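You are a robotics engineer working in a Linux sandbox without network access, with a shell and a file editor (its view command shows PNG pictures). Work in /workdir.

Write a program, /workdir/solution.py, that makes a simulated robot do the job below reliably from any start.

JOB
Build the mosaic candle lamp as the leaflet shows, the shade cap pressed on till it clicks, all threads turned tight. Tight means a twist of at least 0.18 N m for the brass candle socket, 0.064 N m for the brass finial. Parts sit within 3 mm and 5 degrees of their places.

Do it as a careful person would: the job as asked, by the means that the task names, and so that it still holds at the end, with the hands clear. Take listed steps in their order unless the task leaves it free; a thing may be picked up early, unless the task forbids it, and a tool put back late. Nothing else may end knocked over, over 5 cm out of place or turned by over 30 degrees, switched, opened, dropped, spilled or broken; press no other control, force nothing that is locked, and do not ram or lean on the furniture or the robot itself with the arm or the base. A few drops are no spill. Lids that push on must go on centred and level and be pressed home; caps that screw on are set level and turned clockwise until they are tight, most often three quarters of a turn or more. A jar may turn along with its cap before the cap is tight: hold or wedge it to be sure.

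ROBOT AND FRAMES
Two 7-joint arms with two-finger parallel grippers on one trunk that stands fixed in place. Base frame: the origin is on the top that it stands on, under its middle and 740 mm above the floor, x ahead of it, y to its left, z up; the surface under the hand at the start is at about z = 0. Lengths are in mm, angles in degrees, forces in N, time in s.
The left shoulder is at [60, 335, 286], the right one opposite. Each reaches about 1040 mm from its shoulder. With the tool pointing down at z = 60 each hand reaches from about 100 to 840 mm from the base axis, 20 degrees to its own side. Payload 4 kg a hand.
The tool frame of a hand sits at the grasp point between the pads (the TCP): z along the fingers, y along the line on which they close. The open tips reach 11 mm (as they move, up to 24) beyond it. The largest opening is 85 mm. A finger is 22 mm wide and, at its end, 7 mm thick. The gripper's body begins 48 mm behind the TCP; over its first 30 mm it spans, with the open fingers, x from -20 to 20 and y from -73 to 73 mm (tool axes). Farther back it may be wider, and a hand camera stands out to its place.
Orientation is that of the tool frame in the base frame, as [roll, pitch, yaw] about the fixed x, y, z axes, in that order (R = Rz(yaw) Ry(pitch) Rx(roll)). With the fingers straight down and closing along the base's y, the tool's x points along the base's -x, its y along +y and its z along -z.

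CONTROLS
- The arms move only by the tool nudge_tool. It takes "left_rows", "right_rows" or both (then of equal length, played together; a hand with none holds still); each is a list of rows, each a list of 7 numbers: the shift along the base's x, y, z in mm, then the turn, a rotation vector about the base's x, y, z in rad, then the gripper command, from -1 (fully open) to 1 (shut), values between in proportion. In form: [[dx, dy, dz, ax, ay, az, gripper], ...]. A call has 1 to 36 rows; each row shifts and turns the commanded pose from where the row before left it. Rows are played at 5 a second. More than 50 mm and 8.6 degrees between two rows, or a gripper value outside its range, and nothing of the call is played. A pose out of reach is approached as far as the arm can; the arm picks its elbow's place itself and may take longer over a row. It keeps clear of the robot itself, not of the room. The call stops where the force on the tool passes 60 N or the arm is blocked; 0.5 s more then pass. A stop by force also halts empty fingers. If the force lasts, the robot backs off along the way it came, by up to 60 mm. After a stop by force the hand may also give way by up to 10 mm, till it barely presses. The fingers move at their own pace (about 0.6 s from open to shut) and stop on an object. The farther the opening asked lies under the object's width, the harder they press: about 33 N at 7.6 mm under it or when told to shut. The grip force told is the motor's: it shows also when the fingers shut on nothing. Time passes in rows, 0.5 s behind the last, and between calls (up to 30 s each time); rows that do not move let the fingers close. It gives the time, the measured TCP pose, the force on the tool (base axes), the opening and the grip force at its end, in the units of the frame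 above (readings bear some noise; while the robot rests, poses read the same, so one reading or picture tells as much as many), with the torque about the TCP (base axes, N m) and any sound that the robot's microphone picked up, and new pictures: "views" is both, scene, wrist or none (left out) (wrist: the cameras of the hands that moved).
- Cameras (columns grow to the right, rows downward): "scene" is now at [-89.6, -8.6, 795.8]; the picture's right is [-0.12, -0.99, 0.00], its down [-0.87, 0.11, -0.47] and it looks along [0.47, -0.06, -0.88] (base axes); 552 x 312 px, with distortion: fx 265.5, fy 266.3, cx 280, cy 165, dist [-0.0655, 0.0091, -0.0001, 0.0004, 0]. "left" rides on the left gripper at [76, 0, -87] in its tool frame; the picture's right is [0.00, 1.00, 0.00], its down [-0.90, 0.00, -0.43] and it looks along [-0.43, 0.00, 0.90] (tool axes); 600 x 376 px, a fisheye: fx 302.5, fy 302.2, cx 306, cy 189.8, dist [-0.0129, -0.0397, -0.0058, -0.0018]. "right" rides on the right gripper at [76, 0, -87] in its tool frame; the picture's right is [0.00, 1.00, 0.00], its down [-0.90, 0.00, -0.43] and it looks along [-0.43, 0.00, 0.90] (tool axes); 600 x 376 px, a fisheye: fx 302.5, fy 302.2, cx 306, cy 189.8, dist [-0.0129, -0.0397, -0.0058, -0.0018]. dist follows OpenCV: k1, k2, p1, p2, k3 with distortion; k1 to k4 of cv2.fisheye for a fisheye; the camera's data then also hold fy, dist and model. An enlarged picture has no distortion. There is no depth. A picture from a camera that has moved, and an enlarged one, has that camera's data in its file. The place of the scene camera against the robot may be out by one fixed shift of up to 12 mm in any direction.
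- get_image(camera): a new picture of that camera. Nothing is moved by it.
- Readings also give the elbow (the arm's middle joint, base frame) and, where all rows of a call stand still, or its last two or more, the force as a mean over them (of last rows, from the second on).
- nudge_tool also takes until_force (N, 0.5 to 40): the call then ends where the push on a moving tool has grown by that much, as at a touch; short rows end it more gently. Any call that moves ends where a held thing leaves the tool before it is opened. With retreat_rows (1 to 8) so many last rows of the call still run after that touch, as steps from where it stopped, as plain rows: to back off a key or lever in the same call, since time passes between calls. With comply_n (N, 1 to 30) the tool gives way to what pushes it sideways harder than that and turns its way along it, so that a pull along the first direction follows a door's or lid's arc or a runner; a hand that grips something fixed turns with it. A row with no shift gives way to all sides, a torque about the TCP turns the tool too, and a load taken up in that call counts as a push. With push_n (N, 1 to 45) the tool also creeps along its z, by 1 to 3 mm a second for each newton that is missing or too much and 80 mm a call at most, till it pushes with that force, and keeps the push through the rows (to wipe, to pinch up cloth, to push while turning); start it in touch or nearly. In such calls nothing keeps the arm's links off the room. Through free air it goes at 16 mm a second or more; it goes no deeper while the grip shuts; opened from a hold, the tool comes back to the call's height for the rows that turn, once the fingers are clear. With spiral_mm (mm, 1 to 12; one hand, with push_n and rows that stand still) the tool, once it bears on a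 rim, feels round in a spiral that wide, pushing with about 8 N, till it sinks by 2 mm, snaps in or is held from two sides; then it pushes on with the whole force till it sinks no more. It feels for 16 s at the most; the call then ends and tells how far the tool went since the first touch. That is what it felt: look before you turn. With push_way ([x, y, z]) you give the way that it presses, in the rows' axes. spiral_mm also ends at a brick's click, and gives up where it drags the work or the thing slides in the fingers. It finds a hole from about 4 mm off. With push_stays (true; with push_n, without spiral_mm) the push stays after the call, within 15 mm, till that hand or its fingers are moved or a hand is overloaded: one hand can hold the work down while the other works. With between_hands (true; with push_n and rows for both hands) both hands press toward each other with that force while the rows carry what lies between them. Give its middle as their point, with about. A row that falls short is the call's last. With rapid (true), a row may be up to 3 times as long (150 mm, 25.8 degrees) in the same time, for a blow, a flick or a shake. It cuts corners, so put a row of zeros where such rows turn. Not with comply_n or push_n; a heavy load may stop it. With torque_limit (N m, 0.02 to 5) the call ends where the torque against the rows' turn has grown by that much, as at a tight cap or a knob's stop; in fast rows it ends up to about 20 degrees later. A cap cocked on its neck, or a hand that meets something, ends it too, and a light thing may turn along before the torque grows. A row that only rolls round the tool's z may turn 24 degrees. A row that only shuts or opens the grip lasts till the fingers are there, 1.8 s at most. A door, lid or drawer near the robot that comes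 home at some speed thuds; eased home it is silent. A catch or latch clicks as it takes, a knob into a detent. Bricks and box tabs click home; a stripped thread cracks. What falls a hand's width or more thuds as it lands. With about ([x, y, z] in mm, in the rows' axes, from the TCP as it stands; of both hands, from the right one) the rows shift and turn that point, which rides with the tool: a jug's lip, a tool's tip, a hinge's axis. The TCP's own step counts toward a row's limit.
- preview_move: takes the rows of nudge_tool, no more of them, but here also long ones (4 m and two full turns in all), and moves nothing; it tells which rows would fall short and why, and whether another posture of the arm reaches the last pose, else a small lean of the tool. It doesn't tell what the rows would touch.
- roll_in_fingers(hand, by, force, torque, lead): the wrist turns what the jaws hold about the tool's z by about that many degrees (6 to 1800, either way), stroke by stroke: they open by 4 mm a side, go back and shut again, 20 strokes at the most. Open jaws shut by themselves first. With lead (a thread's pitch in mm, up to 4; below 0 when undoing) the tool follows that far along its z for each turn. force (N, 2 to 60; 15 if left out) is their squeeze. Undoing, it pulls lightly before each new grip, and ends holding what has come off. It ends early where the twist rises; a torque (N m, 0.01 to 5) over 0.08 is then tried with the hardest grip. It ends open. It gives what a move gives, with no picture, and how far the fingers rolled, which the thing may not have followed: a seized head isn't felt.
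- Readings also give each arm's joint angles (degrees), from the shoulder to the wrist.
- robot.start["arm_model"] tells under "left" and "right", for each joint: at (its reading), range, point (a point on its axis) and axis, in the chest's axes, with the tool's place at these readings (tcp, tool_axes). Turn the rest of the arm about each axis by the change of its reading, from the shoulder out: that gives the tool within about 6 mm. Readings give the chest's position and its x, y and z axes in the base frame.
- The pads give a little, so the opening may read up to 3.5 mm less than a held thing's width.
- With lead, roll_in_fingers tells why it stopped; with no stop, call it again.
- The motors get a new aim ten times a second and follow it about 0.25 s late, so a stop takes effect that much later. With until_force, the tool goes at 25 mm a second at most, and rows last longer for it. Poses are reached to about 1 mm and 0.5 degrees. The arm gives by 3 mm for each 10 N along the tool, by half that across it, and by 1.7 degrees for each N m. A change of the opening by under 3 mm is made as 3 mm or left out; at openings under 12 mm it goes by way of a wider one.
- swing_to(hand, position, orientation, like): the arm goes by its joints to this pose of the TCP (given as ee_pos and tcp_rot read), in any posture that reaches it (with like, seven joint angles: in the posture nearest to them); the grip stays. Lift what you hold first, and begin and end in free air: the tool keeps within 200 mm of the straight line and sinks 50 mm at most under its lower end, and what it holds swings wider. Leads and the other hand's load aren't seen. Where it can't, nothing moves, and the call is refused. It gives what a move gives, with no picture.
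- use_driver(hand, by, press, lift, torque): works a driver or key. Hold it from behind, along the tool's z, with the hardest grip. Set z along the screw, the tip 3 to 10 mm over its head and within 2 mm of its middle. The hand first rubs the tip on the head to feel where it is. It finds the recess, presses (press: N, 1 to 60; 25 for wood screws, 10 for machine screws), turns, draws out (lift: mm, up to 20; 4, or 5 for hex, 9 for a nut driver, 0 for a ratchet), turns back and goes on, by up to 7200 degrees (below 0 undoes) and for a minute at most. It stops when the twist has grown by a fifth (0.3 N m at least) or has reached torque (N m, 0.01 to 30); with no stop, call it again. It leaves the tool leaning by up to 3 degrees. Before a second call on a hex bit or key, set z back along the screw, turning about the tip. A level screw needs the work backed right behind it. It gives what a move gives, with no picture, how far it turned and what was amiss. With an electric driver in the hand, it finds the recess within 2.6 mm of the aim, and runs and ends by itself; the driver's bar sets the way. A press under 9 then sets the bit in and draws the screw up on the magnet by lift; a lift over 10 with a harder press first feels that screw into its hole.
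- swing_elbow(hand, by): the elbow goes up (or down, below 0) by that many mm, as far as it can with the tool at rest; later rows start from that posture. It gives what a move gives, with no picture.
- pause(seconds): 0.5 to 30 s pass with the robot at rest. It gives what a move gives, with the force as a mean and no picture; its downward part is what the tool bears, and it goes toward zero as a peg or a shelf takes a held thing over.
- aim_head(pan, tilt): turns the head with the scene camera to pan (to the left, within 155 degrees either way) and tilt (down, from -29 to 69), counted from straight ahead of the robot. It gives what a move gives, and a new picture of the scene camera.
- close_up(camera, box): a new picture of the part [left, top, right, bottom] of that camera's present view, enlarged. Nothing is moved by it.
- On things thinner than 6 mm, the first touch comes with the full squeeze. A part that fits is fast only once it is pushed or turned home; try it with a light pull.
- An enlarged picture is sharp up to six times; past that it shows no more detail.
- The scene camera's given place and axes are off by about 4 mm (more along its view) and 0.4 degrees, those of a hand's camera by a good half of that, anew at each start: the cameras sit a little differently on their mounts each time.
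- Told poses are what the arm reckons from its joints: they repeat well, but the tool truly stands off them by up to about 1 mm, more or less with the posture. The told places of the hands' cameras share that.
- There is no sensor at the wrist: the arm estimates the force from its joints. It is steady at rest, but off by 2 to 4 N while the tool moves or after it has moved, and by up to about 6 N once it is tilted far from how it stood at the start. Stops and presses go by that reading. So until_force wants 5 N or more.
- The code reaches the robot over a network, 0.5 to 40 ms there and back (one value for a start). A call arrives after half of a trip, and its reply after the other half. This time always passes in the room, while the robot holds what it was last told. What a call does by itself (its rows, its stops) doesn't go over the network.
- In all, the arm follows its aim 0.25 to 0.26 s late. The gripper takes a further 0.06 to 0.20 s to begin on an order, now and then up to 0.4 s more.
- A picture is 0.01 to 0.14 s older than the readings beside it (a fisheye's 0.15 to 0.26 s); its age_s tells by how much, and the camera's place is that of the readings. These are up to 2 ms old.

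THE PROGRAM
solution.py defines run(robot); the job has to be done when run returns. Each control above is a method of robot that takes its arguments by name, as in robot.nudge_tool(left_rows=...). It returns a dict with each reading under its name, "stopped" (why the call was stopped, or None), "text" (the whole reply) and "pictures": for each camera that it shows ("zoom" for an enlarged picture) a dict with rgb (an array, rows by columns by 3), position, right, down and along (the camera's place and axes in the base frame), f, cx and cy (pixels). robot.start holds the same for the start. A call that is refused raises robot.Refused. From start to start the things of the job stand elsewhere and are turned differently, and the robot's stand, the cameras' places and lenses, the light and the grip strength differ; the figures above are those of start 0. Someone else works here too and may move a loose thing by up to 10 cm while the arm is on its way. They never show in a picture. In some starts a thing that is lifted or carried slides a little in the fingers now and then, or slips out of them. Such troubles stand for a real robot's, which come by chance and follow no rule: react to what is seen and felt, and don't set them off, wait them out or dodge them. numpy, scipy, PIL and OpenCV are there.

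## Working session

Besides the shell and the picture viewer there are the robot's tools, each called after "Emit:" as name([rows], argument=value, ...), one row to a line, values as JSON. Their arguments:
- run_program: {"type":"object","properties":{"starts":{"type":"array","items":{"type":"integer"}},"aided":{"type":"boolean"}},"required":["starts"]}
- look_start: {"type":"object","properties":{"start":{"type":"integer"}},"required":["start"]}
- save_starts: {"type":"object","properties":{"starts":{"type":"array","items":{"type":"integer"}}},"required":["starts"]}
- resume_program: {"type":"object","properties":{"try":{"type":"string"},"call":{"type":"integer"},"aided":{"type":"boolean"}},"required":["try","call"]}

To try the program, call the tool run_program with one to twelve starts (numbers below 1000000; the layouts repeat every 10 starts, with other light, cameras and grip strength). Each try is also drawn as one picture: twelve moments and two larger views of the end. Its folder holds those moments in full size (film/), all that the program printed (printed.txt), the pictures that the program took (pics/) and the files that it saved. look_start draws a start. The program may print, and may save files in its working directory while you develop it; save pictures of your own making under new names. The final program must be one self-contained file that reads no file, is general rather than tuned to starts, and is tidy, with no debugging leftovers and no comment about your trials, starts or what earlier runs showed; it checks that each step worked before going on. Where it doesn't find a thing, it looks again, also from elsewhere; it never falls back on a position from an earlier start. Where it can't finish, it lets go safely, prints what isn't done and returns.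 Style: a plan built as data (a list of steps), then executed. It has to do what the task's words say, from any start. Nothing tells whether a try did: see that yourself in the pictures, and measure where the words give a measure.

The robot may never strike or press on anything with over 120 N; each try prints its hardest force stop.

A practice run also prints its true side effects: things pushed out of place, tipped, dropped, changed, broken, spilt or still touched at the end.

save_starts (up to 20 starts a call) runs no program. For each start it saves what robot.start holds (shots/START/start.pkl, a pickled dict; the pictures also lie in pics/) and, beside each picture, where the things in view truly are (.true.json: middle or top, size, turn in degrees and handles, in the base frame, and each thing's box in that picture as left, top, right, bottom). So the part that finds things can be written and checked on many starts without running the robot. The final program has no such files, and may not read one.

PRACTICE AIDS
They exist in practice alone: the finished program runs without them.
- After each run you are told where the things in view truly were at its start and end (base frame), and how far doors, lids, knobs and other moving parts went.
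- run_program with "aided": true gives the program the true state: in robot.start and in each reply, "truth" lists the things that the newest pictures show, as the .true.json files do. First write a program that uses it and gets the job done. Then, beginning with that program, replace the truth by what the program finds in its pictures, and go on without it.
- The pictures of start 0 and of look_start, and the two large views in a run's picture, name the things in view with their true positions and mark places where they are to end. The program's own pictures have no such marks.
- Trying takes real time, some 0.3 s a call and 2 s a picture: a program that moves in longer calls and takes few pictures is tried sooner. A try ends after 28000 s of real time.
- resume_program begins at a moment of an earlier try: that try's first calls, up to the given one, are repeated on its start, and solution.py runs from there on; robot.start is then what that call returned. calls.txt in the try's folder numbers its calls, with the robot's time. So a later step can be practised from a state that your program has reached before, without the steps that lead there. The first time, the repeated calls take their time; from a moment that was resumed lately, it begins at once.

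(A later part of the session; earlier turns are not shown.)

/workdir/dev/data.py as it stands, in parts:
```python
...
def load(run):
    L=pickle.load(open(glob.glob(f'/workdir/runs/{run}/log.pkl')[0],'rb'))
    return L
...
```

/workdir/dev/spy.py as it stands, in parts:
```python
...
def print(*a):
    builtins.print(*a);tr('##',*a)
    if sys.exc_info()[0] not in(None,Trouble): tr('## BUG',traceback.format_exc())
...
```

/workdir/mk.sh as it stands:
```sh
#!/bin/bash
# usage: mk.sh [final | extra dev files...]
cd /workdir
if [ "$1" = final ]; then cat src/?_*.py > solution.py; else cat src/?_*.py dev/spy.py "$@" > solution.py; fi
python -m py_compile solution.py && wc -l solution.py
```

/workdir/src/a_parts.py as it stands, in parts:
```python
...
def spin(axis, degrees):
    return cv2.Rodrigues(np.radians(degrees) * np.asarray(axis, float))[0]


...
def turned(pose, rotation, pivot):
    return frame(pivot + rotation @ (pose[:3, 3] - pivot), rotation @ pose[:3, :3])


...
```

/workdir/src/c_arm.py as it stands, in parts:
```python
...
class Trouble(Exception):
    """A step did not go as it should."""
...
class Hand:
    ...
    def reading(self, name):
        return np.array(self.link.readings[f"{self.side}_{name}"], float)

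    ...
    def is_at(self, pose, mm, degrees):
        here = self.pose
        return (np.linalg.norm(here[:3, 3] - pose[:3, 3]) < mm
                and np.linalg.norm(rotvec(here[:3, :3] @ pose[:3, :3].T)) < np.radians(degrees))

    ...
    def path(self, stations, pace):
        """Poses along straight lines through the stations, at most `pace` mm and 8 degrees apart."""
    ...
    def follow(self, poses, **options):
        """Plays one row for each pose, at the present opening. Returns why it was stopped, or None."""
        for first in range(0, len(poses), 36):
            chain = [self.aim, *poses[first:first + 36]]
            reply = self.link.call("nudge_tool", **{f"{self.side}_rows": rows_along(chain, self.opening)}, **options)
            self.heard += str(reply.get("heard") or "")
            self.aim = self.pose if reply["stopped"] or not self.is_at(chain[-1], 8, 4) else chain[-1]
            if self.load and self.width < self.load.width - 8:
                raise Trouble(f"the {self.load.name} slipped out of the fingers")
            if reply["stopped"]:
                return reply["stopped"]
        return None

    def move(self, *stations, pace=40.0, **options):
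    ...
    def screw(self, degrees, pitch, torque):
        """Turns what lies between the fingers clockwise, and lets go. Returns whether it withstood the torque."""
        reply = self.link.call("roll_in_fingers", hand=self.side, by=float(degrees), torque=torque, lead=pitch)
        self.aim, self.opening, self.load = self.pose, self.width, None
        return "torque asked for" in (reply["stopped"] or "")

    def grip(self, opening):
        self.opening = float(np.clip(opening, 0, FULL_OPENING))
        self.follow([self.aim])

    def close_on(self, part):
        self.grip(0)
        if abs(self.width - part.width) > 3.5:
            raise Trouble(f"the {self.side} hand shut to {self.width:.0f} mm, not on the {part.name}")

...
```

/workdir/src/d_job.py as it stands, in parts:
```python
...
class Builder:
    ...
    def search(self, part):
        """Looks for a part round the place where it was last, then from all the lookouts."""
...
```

Emit:
run_program(starts=[1000,1001,1002,1003,1004,1005,1006,1007,1008,1009], aided=true)

```text
start 1000: the program ran to its end; ended at 421 s after 245 calls; force stops 0; side effects: none; picture: runs/023_start1000/film.png
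truly, at the start (base frame, mm): brass lamp foot middle [443.0, -140.0, 68.0], turned 146.0 degrees; brass dome middle [670.0, -230.0, 12.0], turned 109.0 degrees; blue bead middle [315.0, 72.0, 9.0], turned 103.0 degrees; brass baluster middle [544.0, -317.0, 22.0], turned 120.0 degrees; red bead middle [591.0, -65.0, 9.0], turned 107.0 degrees; brass shade ring middle [252.0, -23.0, 8.0], turned 169.0 degrees; short lamp candle middle [480.0, -271.0, 19.0], turned 161.0 degrees; mosaic lamp shade middle [136.0, 51.0, 59.0], turned 145.0 degrees; brass candle socket middle [235.0, 103.0, 15.0], turned -77.0 degrees; brass shade cap middle [612.0, -389.0, 18.0], turned -74.0 degrees; brass finial middle [338.0, -93.0, 20.0], turned -16.0 degrees; leaflet middle [368.0, -370.0, 133.0], turned 132.0 degrees
truly, at the end (base frame, mm): brass lamp foot middle [443.0, -140.0, 68.0], turned 146.0 degrees; brass dome middle [443.0, -140.0, 30.0], turned 121.0 degrees; blue bead middle [443.0, -140.0, 51.0], turned 85.0 degrees; brass baluster middle [443.0, -140.0, 82.0], turned 148.0 degrees; red bead middle [443.0, -140.0, 113.0], turned 109.0 degrees; brass shade ring middle [443.0, -141.0, 130.0], turned 117.0 degrees; short lamp candle middle [480.0, -271.0, 19.0], turned 161.0 degrees; mosaic lamp shade middle [136.0, 51.0, 59.0], turned 145.0 degrees; brass candle socket middle [443.0, -140.0, 143.0], turned -23.0 degrees; brass shade cap middle [612.0, -389.0, 18.0], turned -74.0 degrees; brass finial middle [338.0, -93.0, 20.0], turned -16.0 degrees; leaflet middle [368.0, -370.0, 133.0], turned 132.0 degrees
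While trying to turn the candle socket tight: the right hand did not arrive: it fell short.
While trying to turn the candle socket tight: the right hand did not arrive: it fell short.
While trying to turn the candle socket tight: the right hand did not arrive: it fell short.
While trying to turn the candle socket tight: the right hand did not arrive: it fell short.
While trying to turn the candle socket tight: the right hand did not arrive: it fell short.
While trying to turn the candle socket tight: the right hand did not arrive: it fell short.
While trying to take the hands clear: the right hand did not arrive: it fell short.
While trying to take the hands clear: the right hand did not arrive: it fell short.
While trying to take the hands clear: the right hand did not arrive: it fell short.
While trying to take the hands clear: the right hand did not arrive: it fell short.
While trying to take the hands clear: the right hand did not arrive: it fell short.
While trying to take the hands clear: the right hand did not arrive: it fell short.
Not done: turn the candle socket tight; stand the candle in its socket; set the shade in its ring; set the cap on the shade; press the cap until it clicks; start the finial on the cap; turn the finial tight; check the lamp; take the hands clear

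start 1001: the program ran to its end; ended at 448 s after 259 calls; force stops 0; side effects: none; picture: runs/023_start1001/film.png
truly, at the start (base frame, mm): brass lamp foot middle [477.0, -158.0, 68.0], turned 119.0 degrees; brass dome middle [703.0, -190.0, 12.0], turned 125.0 degrees; blue bead middle [358.0, -13.0, 9.0], turned 99.0 degrees; brass baluster middle [689.0, -307.0, 22.0], turned 164.0 degrees; red bead middle [617.0, -142.0, 9.0], turned 116.0 degrees; brass shade ring middle [296.0, 48.0, 8.0], turned 128.0 degrees; short lamp candle middle [589.0, -222.0, 19.0], turned 121.0 degrees; mosaic lamp shade middle [145.0, -62.0, 59.0], turned 165.0 degrees; brass candle socket middle [343.0, 202.0, 15.0], turned -21.0 degrees; brass shade cap middle [647.0, -387.0, 18.0], turned -43.0 degrees; brass finial middle [336.0, -166.0, 20.0], turned -6.0 degrees; leaflet middle [421.0, -459.0, 133.0], turned 130.0 degrees
truly, at the end (base frame, mm): brass lamp foot middle [477.0, -158.0, 68.0], turned 119.0 degrees; brass dome middle [477.0, -157.0, 30.0], turned 142.0 degrees; blue bead middle [477.0, -158.0, 51.0], turned 33.0 degrees; brass baluster middle [478.0, -157.0, 82.0], turned -177.0 degrees; red bead middle [478.0, -158.0, 113.0], turned 120.0 degrees; brass shade ring middle [478.0, -157.0, 130.0], turned 92.0 degrees; short lamp candle middle [589.0, -222.0, 19.0], turned 121.0 degrees; mosaic lamp shade middle [145.0, -62.0, 59.0], turned 165.0 degrees; brass candle socket middle [477.0, -158.0, 143.0], turned 3.0 degrees; brass shade cap middle [647.0, -387.0, 18.0], turned -43.0 degrees; brass finial middle [336.0, -166.0, 20.0], turned -6.0 degrees; leaflet middle [421.0, -459.0, 133.0], turned 130.0 degrees
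While trying to slide the red bead onto the rod: the right hand shut to 0 mm, not on the red bead.
While trying to turn the candle socket tight: the right hand did not arrive: it fell short.
While trying to turn the candle socket tight: the right hand did not arrive: it fell short.
While trying to turn the candle socket tight: the right hand did not arrive: it fell short.
While trying to turn the candle socket tight: the right hand did not arrive: it fell short.
While trying to turn the candle socket tight: the right hand did not arrive: it fell short.
While trying to turn the candle socket tight: the right hand did not arrive: it fell short.
While trying to take the hands clear: the right hand did not arrive: it fell short.
While trying to take the hands clear: the right hand did not arrive: it fell short.
While trying to take the hands clear: the right hand did not arrive: it fell short.
While trying to take the hands clear: the right hand did not arrive: it fell short.
While trying to take the hands clear: the right hand did not arrive: it fell short.
While trying to take the hands clear: the right hand did not arrive: it fell short.
Not done: turn the candle socket tight; stand the candle in its socket; set the shade in its ring; set the cap on the shade; press the cap until it clicks; start the finial on the cap; turn the finial tight; check the lamp; take the hands clear

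start 1002: the program ran to its end; ended at 376 s after 230 calls; force stops 0; side effects: none; picture: runs/023_start1002/film.png
truly, at the start (base frame, mm): brass lamp foot middle [338.0, -59.0, 68.0], turned 137.0 degrees; brass dome middle [480.0, -74.0, 12.0], turned 127.0 degrees; blue bead middle [223.0, 106.0, 9.0], turned 112.0 degrees; brass baluster middle [626.0, -266.0, 22.0], turned 137.0 degrees; red bead middle [561.0, -1.0, 9.0], turned 113.0 degrees; brass shade ring middle [404.0, 54.0, 8.0], turned 123.0 degrees; short lamp candle middle [393.0, -153.0, 19.0], turned 169.0 degrees; mosaic lamp shade middle [116.0, 151.0, 59.0], turned 166.0 degrees; brass candle socket middle [326.0, 237.0, 15.0], turned -76.0 degrees; brass shade cap middle [532.0, -280.0, 18.0], turned -6.0 degrees; brass finial middle [281.0, 53.0, 20.0], turned -44.0 degrees; leaflet middle [244.0, -235.0, 133.0], turned 130.0 degrees
truly, at the end (base frame, mm): brass lamp foot middle [338.0, -59.0, 68.0], turned 137.0 degrees; brass dome middle [338.0, -59.0, 30.0], turned 132.0 degrees; blue bead middle [338.0, -59.0, 51.0], turned 164.0 degrees; brass baluster middle [338.0, -59.0, 82.0], turned 173.0 degrees; red bead middle [338.0, -59.0, 113.0], turned 125.0 degrees; brass shade ring middle [339.0, -59.0, 130.0], turned 119.0 degrees; short lamp candle middle [393.0, -153.0, 19.0], turned 169.0 degrees; mosaic lamp shade middle [116.0, 151.0, 59.0], turned 166.0 degrees; brass candle socket middle [338.0, -59.0, 143.0], turned -44.0 degrees; brass shade cap middle [532.0, -280.0, 18.0], turned -6.0 degrees; brass finial middle [281.0, 53.0, 20.0], turned -44.0 degrees; leaflet middle [244.0, -235.0, 133.0], turned 130.0 degrees
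While trying to turn the candle socket tight: the right hand did not arrive: it fell short.
While trying to turn the candle socket tight: the right hand did not arrive: it fell short.
While trying to turn the candle socket tight: the right hand did not arrive: it fell short.
While trying to turn the candle socket tight: the right hand did not arrive: it fell short.
While trying to turn the candle socket tight: the right hand did not arrive: it fell short.
While trying to turn the candle socket tight: the right hand did not arrive: it fell short.
While trying to take the hands clear: the right hand did not arrive: it fell short.
While trying to take the hands clear: the right hand did not arrive: it fell short.
While trying to take the hands clear: the right hand did not arrive: it fell short.
While trying to take the hands clear: the right hand did not arrive: it fell short.
While trying to take the hands clear: the right hand did not arrive: it fell short.
While trying to take the hands clear: the right hand did not arrive: it fell short.
Not done: turn the candle socket tight; stand the candle in its socket; set the shade in its ring; set the cap on the shade; press the cap until it clicks; start the finial on the cap; turn the finial tight; check the lamp; take the hands clear

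start 1003: the program ran to its end; ended at 272 s after 216 calls; force stops 0; side effects: none; picture: runs/023_start1003/film.png
truly, at the start (base frame, mm): brass lamp foot middle [443.0, -73.0, 68.0], turned 159.0 degrees; brass dome middle [675.0, -255.0, 12.0], turned 110.0 degrees; blue bead middle [424.0, 134.0, 9.0], turned 138.0 degrees; brass baluster middle [752.0, -234.0, 22.0], turned 119.0 degrees; red bead middle [606.0, -171.0, 9.0], turned 124.0 degrees; brass shade ring middle [311.0, 5.0, 8.0], turned 111.0 degrees; short lamp candle middle [443.0, -273.0, 19.0], turned 112.0 degrees; mosaic lamp shade middle [165.0, -98.0, 59.0], turned 112.0 degrees; brass candle socket middle [270.0, 102.0, 15.0], turned -51.0 degrees; brass shade cap middle [639.0, -329.0, 18.0], turned -51.0 degrees; brass finial middle [352.0, -176.0, 20.0], turned -26.0 degrees; leaflet middle [395.0, -476.0, 133.0], turned 145.0 degrees
truly, at the end (base frame, mm): brass lamp foot middle [443.0, -73.0, 68.0], turned 159.0 degrees; brass dome middle [443.0, -72.0, 30.0], turned 135.0 degrees; blue bead middle [443.0, -72.0, 51.0], turned 121.0 degrees; brass baluster middle [443.0, -72.0, 82.0], turned 145.0 degrees; red bead middle [443.0, -72.0, 113.0], turned 142.0 degrees; brass shade ring middle [443.0, -72.0, 130.0], turned 91.0 degrees; short lamp candle middle [443.0, -273.0, 19.0], turned 112.0 degrees; mosaic lamp shade middle [165.0, -98.0, 59.0], turned 112.0 degrees; brass candle socket middle [443.0, -73.0, 147.0], turned -83.0 degrees; brass shade cap middle [639.0, -329.0, 18.0], turned -51.0 degrees; brass finial middle [352.0, -176.0, 20.0], turned -26.0 degrees; leaflet middle [395.0, -476.0, 133.0], turned 145.0 degrees
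While trying to start the candle socket on the rod: nudge_tool was refused: row 1 steps farther than a row can; nothing moved.
While trying to start the candle socket on the rod: the right hand did not arrive: it fell short.
While trying to start the candle socket on the rod: the right hand did not arrive: it fell short.
While trying to start the candle socket on the rod: the right hand did not arrive: it fell short.
While trying to start the candle socket on the rod: the right hand did not arrive: it fell short.
While trying to start the candle socket on the rod: the right hand did not arrive: it fell short.
While trying to take the hands clear: the right hand did not arrive: it fell short.
While trying to take the hands clear: the right hand did not arrive: it fell short.
While trying to take the hands clear: the right hand did not arrive: it fell short.
While trying to take the hands clear: the right hand did not arrive: it fell short.
While trying to take the hands clear: the right hand did not arrive: it fell short.
While trying to take the hands clear: the right hand did not arrive: it fell short.
Not done: start the candle socket on the rod; turn the candle socket tight; stand the candle in its socket; set the shade in its ring; set the cap on the shade; press the cap until it clicks; start the finial on the cap; turn the finial tight; check the lamp; take the hands clear

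start 1004: the program ran to its end; ended at 433 s after 251 calls; force stops 0; side effects: none; picture: runs/023_start1004/film.png
truly, at the start (base frame, mm): brass lamp foot middle [478.0, -119.0, 68.0], turned 144.0 degrees; brass dome middle [606.0, -202.0, 12.0], turned 133.0 degrees; blue bead middle [433.0, 8.0, 9.0], turned 99.0 degrees; brass baluster middle [707.0, -281.0, 22.0], turned 128.0 degrees; red bead middle [668.0, -143.0, 9.0], turned 166.0 degrees; brass shade ring middle [364.0, -34.0, 8.0], turned 161.0 degrees; short lamp candle middle [542.0, -330.0, 19.0], turned 145.0 degrees; mosaic lamp shade middle [203.0, 109.0, 59.0], turned 128.0 degrees; brass candle socket middle [367.0, 168.0, 15.0], turned -63.0 degrees; brass shade cap middle [660.0, -323.0, 18.0], turned -41.0 degrees; brass finial middle [327.0, -137.0, 20.0], turned -48.0 degrees; leaflet middle [409.0, -423.0, 133.0], turned 132.0 degrees
truly, at the end (base frame, mm): brass lamp foot middle [478.0, -118.0, 68.0], turned 143.0 degrees; brass dome middle [478.0, -118.0, 30.0], turned 151.0 degrees; blue bead middle [478.0, -118.0, 51.0], turned 79.0 degrees; brass baluster middle [478.0, -118.0, 82.0], turned 141.0 degrees; red bead middle [478.0, -118.0, 113.0], turned 177.0 degrees; brass shade ring middle [478.0, -117.0, 130.0], turned 143.0 degrees; short lamp candle middle [542.0, -330.0, 19.0], turned 145.0 degrees; mosaic lamp shade middle [203.0, 109.0, 59.0], turned 128.0 degrees; brass candle socket middle [478.0, -118.0, 143.0], turned -22.0 degrees; brass shade cap middle [660.0, -323.0, 18.0], turned -41.0 degrees; brass finial middle [327.0, -137.0, 20.0], turned -48.0 degrees; leaflet middle [409.0, -423.0, 133.0], turned 132.0 degrees
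While trying to slide the blue bead onto the rod: the right hand shut to 0 mm, not on the blue bead.
While trying to turn the candle socket tight: the right hand did not arrive: it fell short.
While trying to turn the candle socket tight: the right hand did not arrive: it fell short.
While trying to turn the candle socket tight: the right hand did not arrive: it fell short.
While trying to turn the candle socket tight: the right hand did not arrive: it fell short.
While trying to turn the candle socket tight: the right hand did not arrive: it fell short.
While trying to turn the candle socket tight: the right hand did not arrive: it fell short.
While trying to take the hands clear: the right hand did not arrive: it fell short.
While trying to take the hands clear: the right hand did not arrive: it fell short.
While trying to take the hands clear: the right hand did not arrive: it fell short.
While trying to take the hands clear: the right hand did not arrive: it fell short.
While trying to take the hands clear: the right hand did not arrive: it fell short.
While trying to take the hands clear: the right hand did not arrive: it fell short.
Not done: turn the candle socket tight; stand the candle in its socket; set the shade in its ring; set the cap on the shade; press the cap until it clicks; start the finial on the cap; turn the finial tight; check the lamp; take the hands clear

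start 1005: the program ran to its end; ended at 320 s after 231 calls; force stops 0; side effects: none; picture: runs/023_start1005/film.png
truly, at the start (base frame, mm): brass lamp foot middle [389.0, -84.0, 68.0], turned 165.0 degrees; brass dome middle [580.0, -160.0, 12.0], turned 161.0 degrees; blue bead middle [272.0, 152.0, 9.0], turned 116.0 degrees; brass baluster middle [599.0, -237.0, 22.0], turned 128.0 degrees; red bead middle [566.0, -52.0, 9.0], turned 132.0 degrees; brass shade ring middle [305.0, 28.0, 8.0], turned 157.0 degrees; short lamp candle middle [456.0, -175.0, 19.0], turned 140.0 degrees; mosaic lamp shade middle [103.0, 178.0, 59.0], turned 107.0 degrees; brass candle socket middle [360.0, 216.0, 15.0], turned -32.0 degrees; brass shade cap middle [545.0, -285.0, 18.0], turned -67.0 degrees; brass finial middle [196.0, -45.0, 20.0], turned -75.0 degrees; leaflet middle [381.0, -406.0, 133.0], turned 124.0 degrees
truly, at the end (base frame, mm): brass lamp foot middle [389.0, -84.0, 68.0], turned 165.0 degrees; brass dome middle [389.0, -84.0, 30.0], turned 153.0 degrees; blue bead middle [390.0, -84.0, 51.0], turned 88.0 degrees; brass baluster middle [389.0, -84.0, 82.0], turned 160.0 degrees; red bead middle [389.0, -84.0, 113.0], turned 140.0 degrees; brass shade ring middle [390.0, -84.0, 130.0], turned 133.0 degrees; short lamp candle middle [456.0, -175.0, 19.0], turned 140.0 degrees; mosaic lamp shade middle [103.0, 178.0, 59.0], turned 107.0 degrees; brass candle socket middle [389.0, -84.0, 147.0], turned -54.0 degrees; brass shade cap middle [545.0, -285.0, 18.0], turned -67.0 degrees; brass finial middle [196.0, -45.0, 20.0], turned -75.0 degrees; leaflet middle [381.0, -406.0, 133.0], turned 124.0 degrees
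While trying to start the candle socket on the rod: the right hand did not arrive: it fell short.
While trying to start the candle socket on the rod: the right hand did not arrive: it fell short.
While trying to start the candle socket on the rod: the right hand did not arrive: it fell short.
While trying to start the candle socket on the rod: the right hand did not arrive: it fell short.
While trying to start the candle socket on the rod: the right hand did not arrive: it fell short.
While trying to start the candle socket on the rod: the right hand did not arrive: it fell short.
While trying to take the hands clear: the right hand did not arrive: it fell short.
While trying to take the hands clear: the right hand did not arrive: it fell short.
While trying to take the hands clear: the right hand did not arrive: it fell short.
While trying to take the hands clear: the right hand did not arrive: it fell short.
While trying to take the hands clear: the right hand did not arrive: it fell short.
While trying to take the hands clear: the right hand did not arrive: it fell short.
Not done: start the candle socket on the rod; turn the candle socket tight; stand the candle in its socket; set the shade in its ring; set the cap on the shade; press the cap until it clicks; start the finial on the cap; turn the finial tight; check the lamp; take the hands clear

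start 1006: the program ran to its end; ended at 382 s after 246 calls; force stops 0; side effects: none; picture: runs/023_start1006/film.png
truly, at the start (base frame, mm): brass lamp foot middle [435.0, -113.0, 68.0], turned 122.0 degrees; brass dome middle [577.0, -165.0, 12.0], turned 131.0 degrees; blue bead middle [485.0, 11.0, 9.0], turned 157.0 degrees; brass baluster middle [710.0, -290.0, 22.0], turned 109.0 degrees; red bead middle [638.0, -238.0, 9.0], turned 158.0 degrees; brass shade ring middle [366.0, 39.0, 8.0], turned 131.0 degrees; short lamp candle middle [495.0, -213.0, 19.0], turned 162.0 degrees; mosaic lamp shade middle [197.0, 91.0, 59.0], turned 128.0 degrees; brass candle socket middle [298.0, 142.0, 15.0], turned -57.0 degrees; brass shade cap middle [514.0, -312.0, 18.0], turned -64.0 degrees; brass finial middle [289.0, -75.0, 20.0], turned -57.0 degrees; leaflet middle [375.0, -425.0, 133.0], turned 127.0 degrees
truly, at the end (base frame, mm): brass lamp foot middle [435.0, -113.0, 68.0], turned 122.0 degrees; brass dome middle [435.0, -114.0, 30.0], turned 150.0 degrees; blue bead middle [435.0, -113.0, 51.0], turned 154.0 degrees; brass baluster middle [435.0, -113.0, 82.0], turned 144.0 degrees; red bead middle [435.0, -113.0, 113.0], turned -179.0 degrees; brass shade ring middle [435.0, -113.0, 130.0], turned 111.0 degrees; short lamp candle middle [495.0, -213.0, 19.0], turned 162.0 degrees; mosaic lamp shade middle [197.0, 91.0, 59.0], turned 128.0 degrees; brass candle socket middle [435.0, -113.0, 143.0], turned 4.0 degrees; brass shade cap middle [514.0, -312.0, 18.0], turned -64.0 degrees; brass finial middle [289.0, -75.0, 20.0], turned -57.0 degrees; leaflet middle [375.0, -425.0, 133.0], turned 127.0 degrees
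While trying to turn the candle socket tight: the right hand did not arrive: it fell short.
While trying to turn the candle socket tight: the right hand did not arrive: it fell short.
While trying to turn the candle socket tight: the right hand did not arrive: it fell short.
While trying to turn the candle socket tight: the right hand did not arrive: it fell short.
While trying to turn the candle socket tight: the right hand did not arrive: it fell short.
While trying to turn the candle socket tight: the right hand did not arrive: it fell short.
While trying to take the hands clear: the right hand did not arrive: it fell short.
While trying to take the hands clear: the right hand did not arrive: it fell short.
While trying to take the hands clear: the right hand did not arrive: it fell short.
While trying to take the hands clear: the right hand did not arrive: it fell short.
While trying to take the hands clear: the right hand did not arrive: it fell short.
While trying to take the hands clear: the right hand did not arrive: it fell short.
Not done: turn the candle socket tight; stand the candle in its socket; set the shade in its ring; set the cap on the shade; press the cap until it clicks; start the finial on the cap; turn the finial tight; check the lamp; take the hands clear

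start 1007: the program ran to its end; ended at 365 s after 227 calls; force stops 0; side effects: none; picture: runs/023_start1007/film.png
truly, at the start (base frame, mm): brass lamp foot middle [433.0, -154.0, 68.0], turned 163.0 degrees; brass dome middle [684.0, -155.0, 12.0], turned 159.0 degrees; blue bead middle [355.0, -26.0, 9.0], turned 123.0 degrees; brass baluster middle [686.0, -263.0, 22.0], turned 162.0 degrees; red bead middle [584.0, -90.0, 9.0], turned 111.0 degrees; brass shade ring middle [311.0, 22.0, 8.0], turned 137.0 degrees; short lamp candle middle [572.0, -265.0, 19.0], turned 124.0 degrees; mosaic lamp shade middle [196.0, -50.0, 59.0], turned 104.0 degrees; brass candle socket middle [385.0, 193.0, 15.0], turned -42.0 degrees; brass shade cap middle [726.0, -330.0, 18.0], turned -79.0 degrees; brass finial middle [301.0, -246.0, 20.0], turned -57.0 degrees; leaflet middle [422.0, -479.0, 133.0], turned 130.0 degrees
truly, at the end (base frame, mm): brass lamp foot middle [434.0, -154.0, 68.0], turned 163.0 degrees; brass dome middle [434.0, -154.0, 30.0], turned 170.0 degrees; blue bead middle [433.0, -154.0, 51.0], turned 38.0 degrees; brass baluster middle [434.0, -154.0, 82.0], turned -139.0 degrees; red bead middle [434.0, -154.0, 113.0], turned 113.0 degrees; brass shade ring middle [434.0, -154.0, 130.0], turned 108.0 degrees; short lamp candle middle [572.0, -265.0, 19.0], turned 124.0 degrees; mosaic lamp shade middle [196.0, -50.0, 59.0], turned 104.0 degrees; brass candle socket middle [434.0, -154.0, 143.0], turned -5.0 degrees; brass shade cap middle [726.0, -330.0, 18.0], turned -79.0 degrees; brass finial middle [301.0, -246.0, 20.0], turned -57.0 degrees; leaflet middle [422.0, -479.0, 133.0], turned 130.0 degrees
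While trying to turn the candle socket tight: the right hand did not arrive: it fell short.
While trying to turn the candle socket tight: the right hand did not arrive: it fell short.
While trying to turn the candle socket tight: the right hand did not arrive: it fell short.
While trying to turn the candle socket tight: the right hand did not arrive: it fell short.
While trying to turn the candle socket tight: the right hand did not arrive: it fell short.
While trying to turn the candle socket tight: the right hand did not arrive: it fell short.
While trying to take the hands clear: the right hand did not arrive: it fell short.
While trying to take the hands clear: the right hand did not arrive: it fell short.
While trying to take the hands clear: the right hand did not arrive: it fell short.
While trying to take the hands clear: the right hand did not arrive: it fell short.
While trying to take the hands clear: the right hand did not arrive: it fell short.
While trying to take the hands clear: the right hand did not arrive: it fell short.
Not done: turn the candle socket tight; stand the candle in its socket; set the shade in its ring; set the cap on the shade; press the cap until it clicks; start the finial on the cap; turn the finial tight; check the lamp; take the hands clear

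start 1008: the program ran to its end; ended at 337 s after 246 calls; force stops 0; side effects: none; picture: runs/023_start1008/film.png
truly, at the start (base frame, mm): brass lamp foot middle [464.0, -200.0, 68.0], turned 133.0 degrees; brass dome middle [661.0, -353.0, 12.0], turned 134.0 degrees; blue bead middle [486.0, -29.0, 9.0], turned 102.0 degrees; brass baluster middle [496.0, -361.0, 22.0], turned 124.0 degrees; red bead middle [652.0, -247.0, 9.0], turned 135.0 degrees; brass shade ring middle [377.0, -60.0, 8.0], turned 162.0 degrees; short lamp candle middle [580.0, -383.0, 19.0], turned 103.0 degrees; mosaic lamp shade middle [151.0, -74.0, 59.0], turned 138.0 degrees; brass candle socket middle [249.0, 16.0, 15.0], turned -9.0 degrees; brass shade cap middle [705.0, -433.0, 18.0], turned -24.0 degrees; brass finial middle [314.0, -160.0, 20.0], turned -9.0 degrees; leaflet middle [359.0, -492.0, 133.0], turned 140.0 degrees
truly, at the end (base frame, mm): brass lamp foot middle [464.0, -200.0, 68.0], turned 133.0 degrees; brass dome middle [465.0, -200.0, 30.0], turned 167.0 degrees; blue bead middle [464.0, -200.0, 51.0], turned 83.0 degrees; brass baluster middle [464.0, -200.0, 82.0], turned 153.0 degrees; red bead middle [465.0, -200.0, 113.0], turned 143.0 degrees; brass shade ring middle [465.0, -200.0, 130.0], turned 139.0 degrees; short lamp candle middle [580.0, -383.0, 19.0], turned 103.0 degrees; mosaic lamp shade middle [151.0, -74.0, 59.0], turned 138.0 degrees; brass candle socket middle [464.0, -200.0, 147.0], turned -50.0 degrees; brass shade cap middle [705.0, -433.0, 18.0], turned -24.0 degrees; brass finial middle [314.0, -160.0, 20.0], turned -9.0 degrees; leaflet middle [359.0, -492.0, 133.0], turned 140.0 degrees
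While trying to slide the baluster onto the rod: the right hand shut to 0 mm, not on the baluster.
While trying to start the candle socket on the rod: the right hand did not arrive: it fell short.
While trying to start the candle socket on the rod: the right hand did not arrive: it fell short.
While trying to start the candle socket on the rod: the right hand did not arrive: it fell short.
While trying to start the candle socket on the rod: the right hand did not arrive: it fell short.
While trying to start the candle socket on the rod: the right hand did not arrive: it fell short.
While trying to start the candle socket on the rod: the right hand did not arrive: it fell short.
While trying to take the hands clear: the right hand did not arrive: it fell short.
While trying to take the hands clear: the right hand did not arrive: it fell short.
While trying to take the hands clear: the right hand did not arrive: it fell short.
While trying to take the hands clear: the right hand did not arrive: it fell short.
While trying to take the hands clear: the right hand did not arrive: it fell short.
While trying to take the hands clear: the right hand did not arrive: it fell short.
Not done: start the candle socket on the rod; turn the candle socket tight; stand the candle in its socket; set the shade in its ring; set the cap on the shade; press the cap until it clicks; start the finial on the cap; turn the finial tight; check the lamp; take the hands clear

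start 1009: the program ran to its end; ended at 390 s after 246 calls; force stops 0; side effects: none; picture: runs/023_start1009/film.png
truly, at the start (base frame, mm): brass lamp foot middle [415.0, -147.0, 68.0], turned 175.0 degrees; brass dome middle [661.0, -209.0, 12.0], turned 151.0 degrees; blue bead middle [497.0, 55.0, 9.0], turned 102.0 degrees; brass baluster middle [710.0, -287.0, 22.0], turned 153.0 degrees; red bead middle [612.0, -130.0, 9.0], turned 142.0 degrees; brass shade ring middle [304.0, 36.0, 8.0], turned 129.0 degrees; short lamp candle middle [530.0, -231.0, 19.0], turned 119.0 degrees; mosaic lamp shade middle [189.0, 74.0, 59.0], turned 128.0 degrees; brass candle socket middle [272.0, 166.0, 15.0], turned -13.0 degrees; brass shade cap middle [619.0, -316.0, 18.0], turned -53.0 degrees; brass finial middle [314.0, -227.0, 20.0], turned -66.0 degrees; leaflet middle [419.0, -483.0, 133.0], turned 126.0 degrees
truly, at the end (base frame, mm): brass lamp foot middle [415.0, -147.0, 68.0], turned 175.0 degrees; brass dome middle [415.0, -147.0, 30.0], turned 150.0 degrees; blue bead middle [415.0, -147.0, 51.0], turned 82.0 degrees; brass baluster middle [415.0, -147.0, 82.0], turned 177.0 degrees; red bead middle [415.0, -147.0, 113.0], turned 149.0 degrees; brass shade ring middle [416.0, -147.0, 130.0], turned 161.0 degrees; short lamp candle middle [530.0, -231.0, 19.0], turned 119.0 degrees; mosaic lamp shade middle [189.0, 74.0, 59.0], turned 128.0 degrees; brass candle socket middle [415.0, -147.0, 143.0], turned 5.0 degrees; brass shade cap middle [619.0, -316.0, 18.0], turned -53.0 degrees; brass finial middle [314.0, -227.0, 20.0], turned -66.0 degrees; leaflet middle [419.0, -483.0, 133.0], turned 126.0 degrees
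While trying to slide the dome onto the rod: the right hand shut to 0 mm, not on the dome.
While trying to turn the candle socket tight: the right hand did not arrive: it fell short.
While trying to turn the candle socket tight: the right hand did not arrive: it fell short.
While trying to turn the candle socket tight: the right hand did not arrive: it fell short.
While trying to turn the candle socket tight: the right hand did not arrive: it fell short.
While trying to turn the candle socket tight: the right hand did not arrive: it fell short.
While trying to turn the candle socket tight: the right hand did not arrive: it fell short.
While trying to take the hands clear: the right hand did not arrive: it fell short.
While trying to take the hands clear: the right hand did not arrive: it fell short.
While trying to take the hands clear: the right hand did not arrive: it fell short.
While trying to take the hands clear: the right hand did not arrive: it fell short.
While trying to take the hands clear: the right hand did not arrive: it fell short.
While trying to take the hands clear: the right hand did not arrive: it fell short.
Not done: turn the candle socket tight; stand the candle in its socket; set the shade in its ring; set the cap on the shade; press the cap until it clicks; start the finial on the cap; turn the finial tight; check the lamp; take the hands clear
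```

```bash
cd /workdir; for s in 1000 1003 1005 1008; do echo == $s; grep -A4 "ROLLED" runs/023_start$s/trace.txt | grep "#" | sed 's/ F \[[^]]*\]//' | cut -c1-200 | head -9; done
```

```text
== 1000
  #198 300.5 r 0 [442.4, -139.9, 170.1] [180, 0, -138] Tz 0.01 w 47.6 0 q [57, 29, 44, 104, -24, 57, -141] screw<put_on<carry   ROLLED 360.0 in 3: None
  #199 301.4 r 2 [442.2, -140.3, 195.4] [180, 0, -138] Tz -0.13 w 47.6 0 q [58, 27, 46, 101, -22, 61, -142] travel<inspect<put_on   
  #200 309.1 r 36 [442.2, -139.8, 194.8] [180, 0, 150] Tz 0.25 w 85.2 0 q [9, 25, -24, 100, 12, 58, 112] travel<inspect<put_on   
  #201 316.5 r 34 [483.5, -105.9, 189.7] [-180, 0, 42] Tz 0.18 w 85.2 0 q [26, 29, -3, 90, 2, 61, 13] travel<inspect<put_on   
  #203 pic70 close_up sight_lamp<sight_fitted<inspect<put_on
  #209 392.3 r 0 [442.8, -139.3, 167.8] [180, 0, 172] Tz 0.17 w 47.6 0 q [69, 39, 68, 104, -40, 66, -175] screw<tighten<carry   ROLLED 1010.0 in 6: None
  #210 393.2 r 2 [443.0, -139.7, 193.3] [180, 0, 172] Tz 0.08 w 47.6 0 q [71, 38, 73, 102, -39, 70, -175] travel<inspect<tighten   
  #211 395.6 r 20 [451.3, -133.4, 191.8] [-180, 0, 145] Tz 0.18 w 85.2 0 q [67, 79, 121, 100, -72, 117, -175] travel<inspect<tighten   
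  #212 396.3 r 14 [450.5, -134.4, 191.9] [180, 0, 145] Tz 0.16 w 85.2 0 q [67, 79, 120, 100, -72, 117, -175] travel<inspect<tighten   
== 1003
  #180 245.2 r 0 [442.5, -73.1, 171.0] [-180, 0, -131] Tz 0.09 w 47.5 0 q [63, 33, 45, 96, -26, 61, -140] screw<put_on<carry   ROLLED 360.0 in 3: None
  #181 246.1 r 2 [442.6, -72.9, 196.2] [-180, 0, -131] Tz 0.2 w 47.5 0 q [64, 32, 46, 94, -24, 65, -142] travel<inspect<put_on   
  #182 248.9 r 36 [441.9, -73.6, 196.0] [-180, 0, 156] Tz 0.34 w 85.2 0 q [73, 78, 119, 95, -74, 117, -175] travel<inspect<put_on   
## While trying to start the candle socket on the rod: nudge_tool was refused: row 1 steps farther than a row can; nothing moved.
== 1005
  #195 291.2 r 0 [389.4, -83.7, 169.6] [180, 0, -128] Tz 0.05 w 47.6 0 q [73, 30, 53, 106, -28, 59, -136] screw<put_on<carry   ROLLED 360.0 in 3: None
  #196 292.1 r 2 [389.7, -84.0, 195.3] [180, 0, -128] Tz 0.0 w 47.6 0 q [74, 28, 54, 104, -26, 62, -138] travel<inspect<put_on   
  #197 295.6 r 26 [404.0, -66.4, 193.3] [180, 0, 155] Tz 0.1 w 85.2 0 q [78, 78, 121, 100, -71, 117, -175] travel<inspect<put_on   
  #198 296.3 r 14 [403.7, -66.9, 193.5] [180, 0, 154] Tz 0.06 w 85.2 0 q [78, 78, 121, 101, -71, 117, -176] travel<inspect<put_on   
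## While trying to start the candle socket on the rod: the right hand did not arrive: it fell short.
== 1008
  #210 308.4 r 0 [464.5, -200.1, 170.5] [-180, 0, -147] Tz 0.01 w 48.4 0 q [50, 29, 47, 104, -25, 57, -140] screw<put_on<carry   ROLLED 360.0 in 3: None
  #211 309.3 r 2 [464.5, -200.1, 195.8] [-180, 0, -147] Tz -0.11 w 48.4 0 q [51, 27, 48, 102, -23, 61, -142] travel<inspect<put_on   
  #212 312.2 r 25 [483.1, -187.9, 195.3] [-180, 0, 138] Tz 0.11 w 85.1 0 q [59, 79, 121, 98, -73, 118, -175] travel<inspect<put_on   
  #213 312.9 r 15 [482.7, -189.1, 195.3] [-180, 0, 138] Tz 0.21 w 85.1 0 q [59, 78, 120, 98, -72, 117, -176] travel<inspect<put_on   
## While trying to start the candle socket on the rod: the right hand did not arrive: it fell short.
```

```bash
cd /workdir && python - <<'E'
p='src/c_arm.py';s=open(p).read()
s=s.replace('''        self.aim, self.opening, self.load = self.pose, self.width, None
        return "torque asked for" in (reply["stopped"] or "")
''','''        self.aim, self.opening, self.load = self.pose, self.width, None
        self.unwind()
        return "torque asked for" in (reply["stopped"] or "")

    def unwind(self):
        """Turns the hand back on the spot if its last joint is near the end of its range."""
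        wound = self.reading("joint angles")[6]
        if abs(wound) > 100:
            centre, axis = self.aim[:3, 3], self.aim[:3, 2]
            self.follow([turned(self.aim, spin(axis, angle), centre) for angle in np.linspace(0, wound, 13)[1:]])
''')
s=s.replace('''            self.aim = self.pose if reply["stopped"] or not self.is_at(chain[-1], 8, 4) else chain[-1]
            if self.load and self.width < self.load.width - 8:
                raise Trouble(f"the {self.load.name} slipped out of the fingers")
            if reply["stopped"]:
                return reply["stopped"]
        return None
''','''            stopped = reply["stopped"] or (None if self.is_at(chain[-1], 15, 4) else "it fell short")
            self.aim = self.pose if stopped else chain[-1]
            if self.load and self.width < self.load.width - 8:
                raise Trouble(f"the {self.load.name} slipped out of the fingers")
            if stopped:
                return stopped
        return None
''')
open(p,'w').write(s)
E
./mk.sh; cat > dev/rep.py <<'E'
import sys,glob,re,os
for d in sorted(glob.glob('/workdir/runs/%s*'%sys.argv[1]),key=lambda d:int(d.split('start')[1])):
    if not os.path.exists(d+'/trace.txt'): continue
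    L=open(d+'/trace.txt').read().split('\n')
    print('==',d.split('/')[-1])
    for l in L:
        if l.startswith('##'): print('  ',l[:170])
    R=[re.search(r'ROLLED (\S+) in (\d+): (.*)',l) for l in L];print('   rolls',' '.join('%s%s'%(m[1].split('.')[0],'' if m[3]=='None' else 'T' if 'asked for' in m[3] else '?'+m[3]) for m in R if m))
    print('   insp',' '.join(l.split()[-1] for l in L if '> inspect' in l))
    low={}
    for l in L:
        m=re.search(r'fit_near (.*) mark (\S+)',l)
        if m and float(m[2])<.56: low.setdefault(m[1],[]).append(m[2])
    if low: print('   low',low)
E
```

```text
1559 solution.py
```

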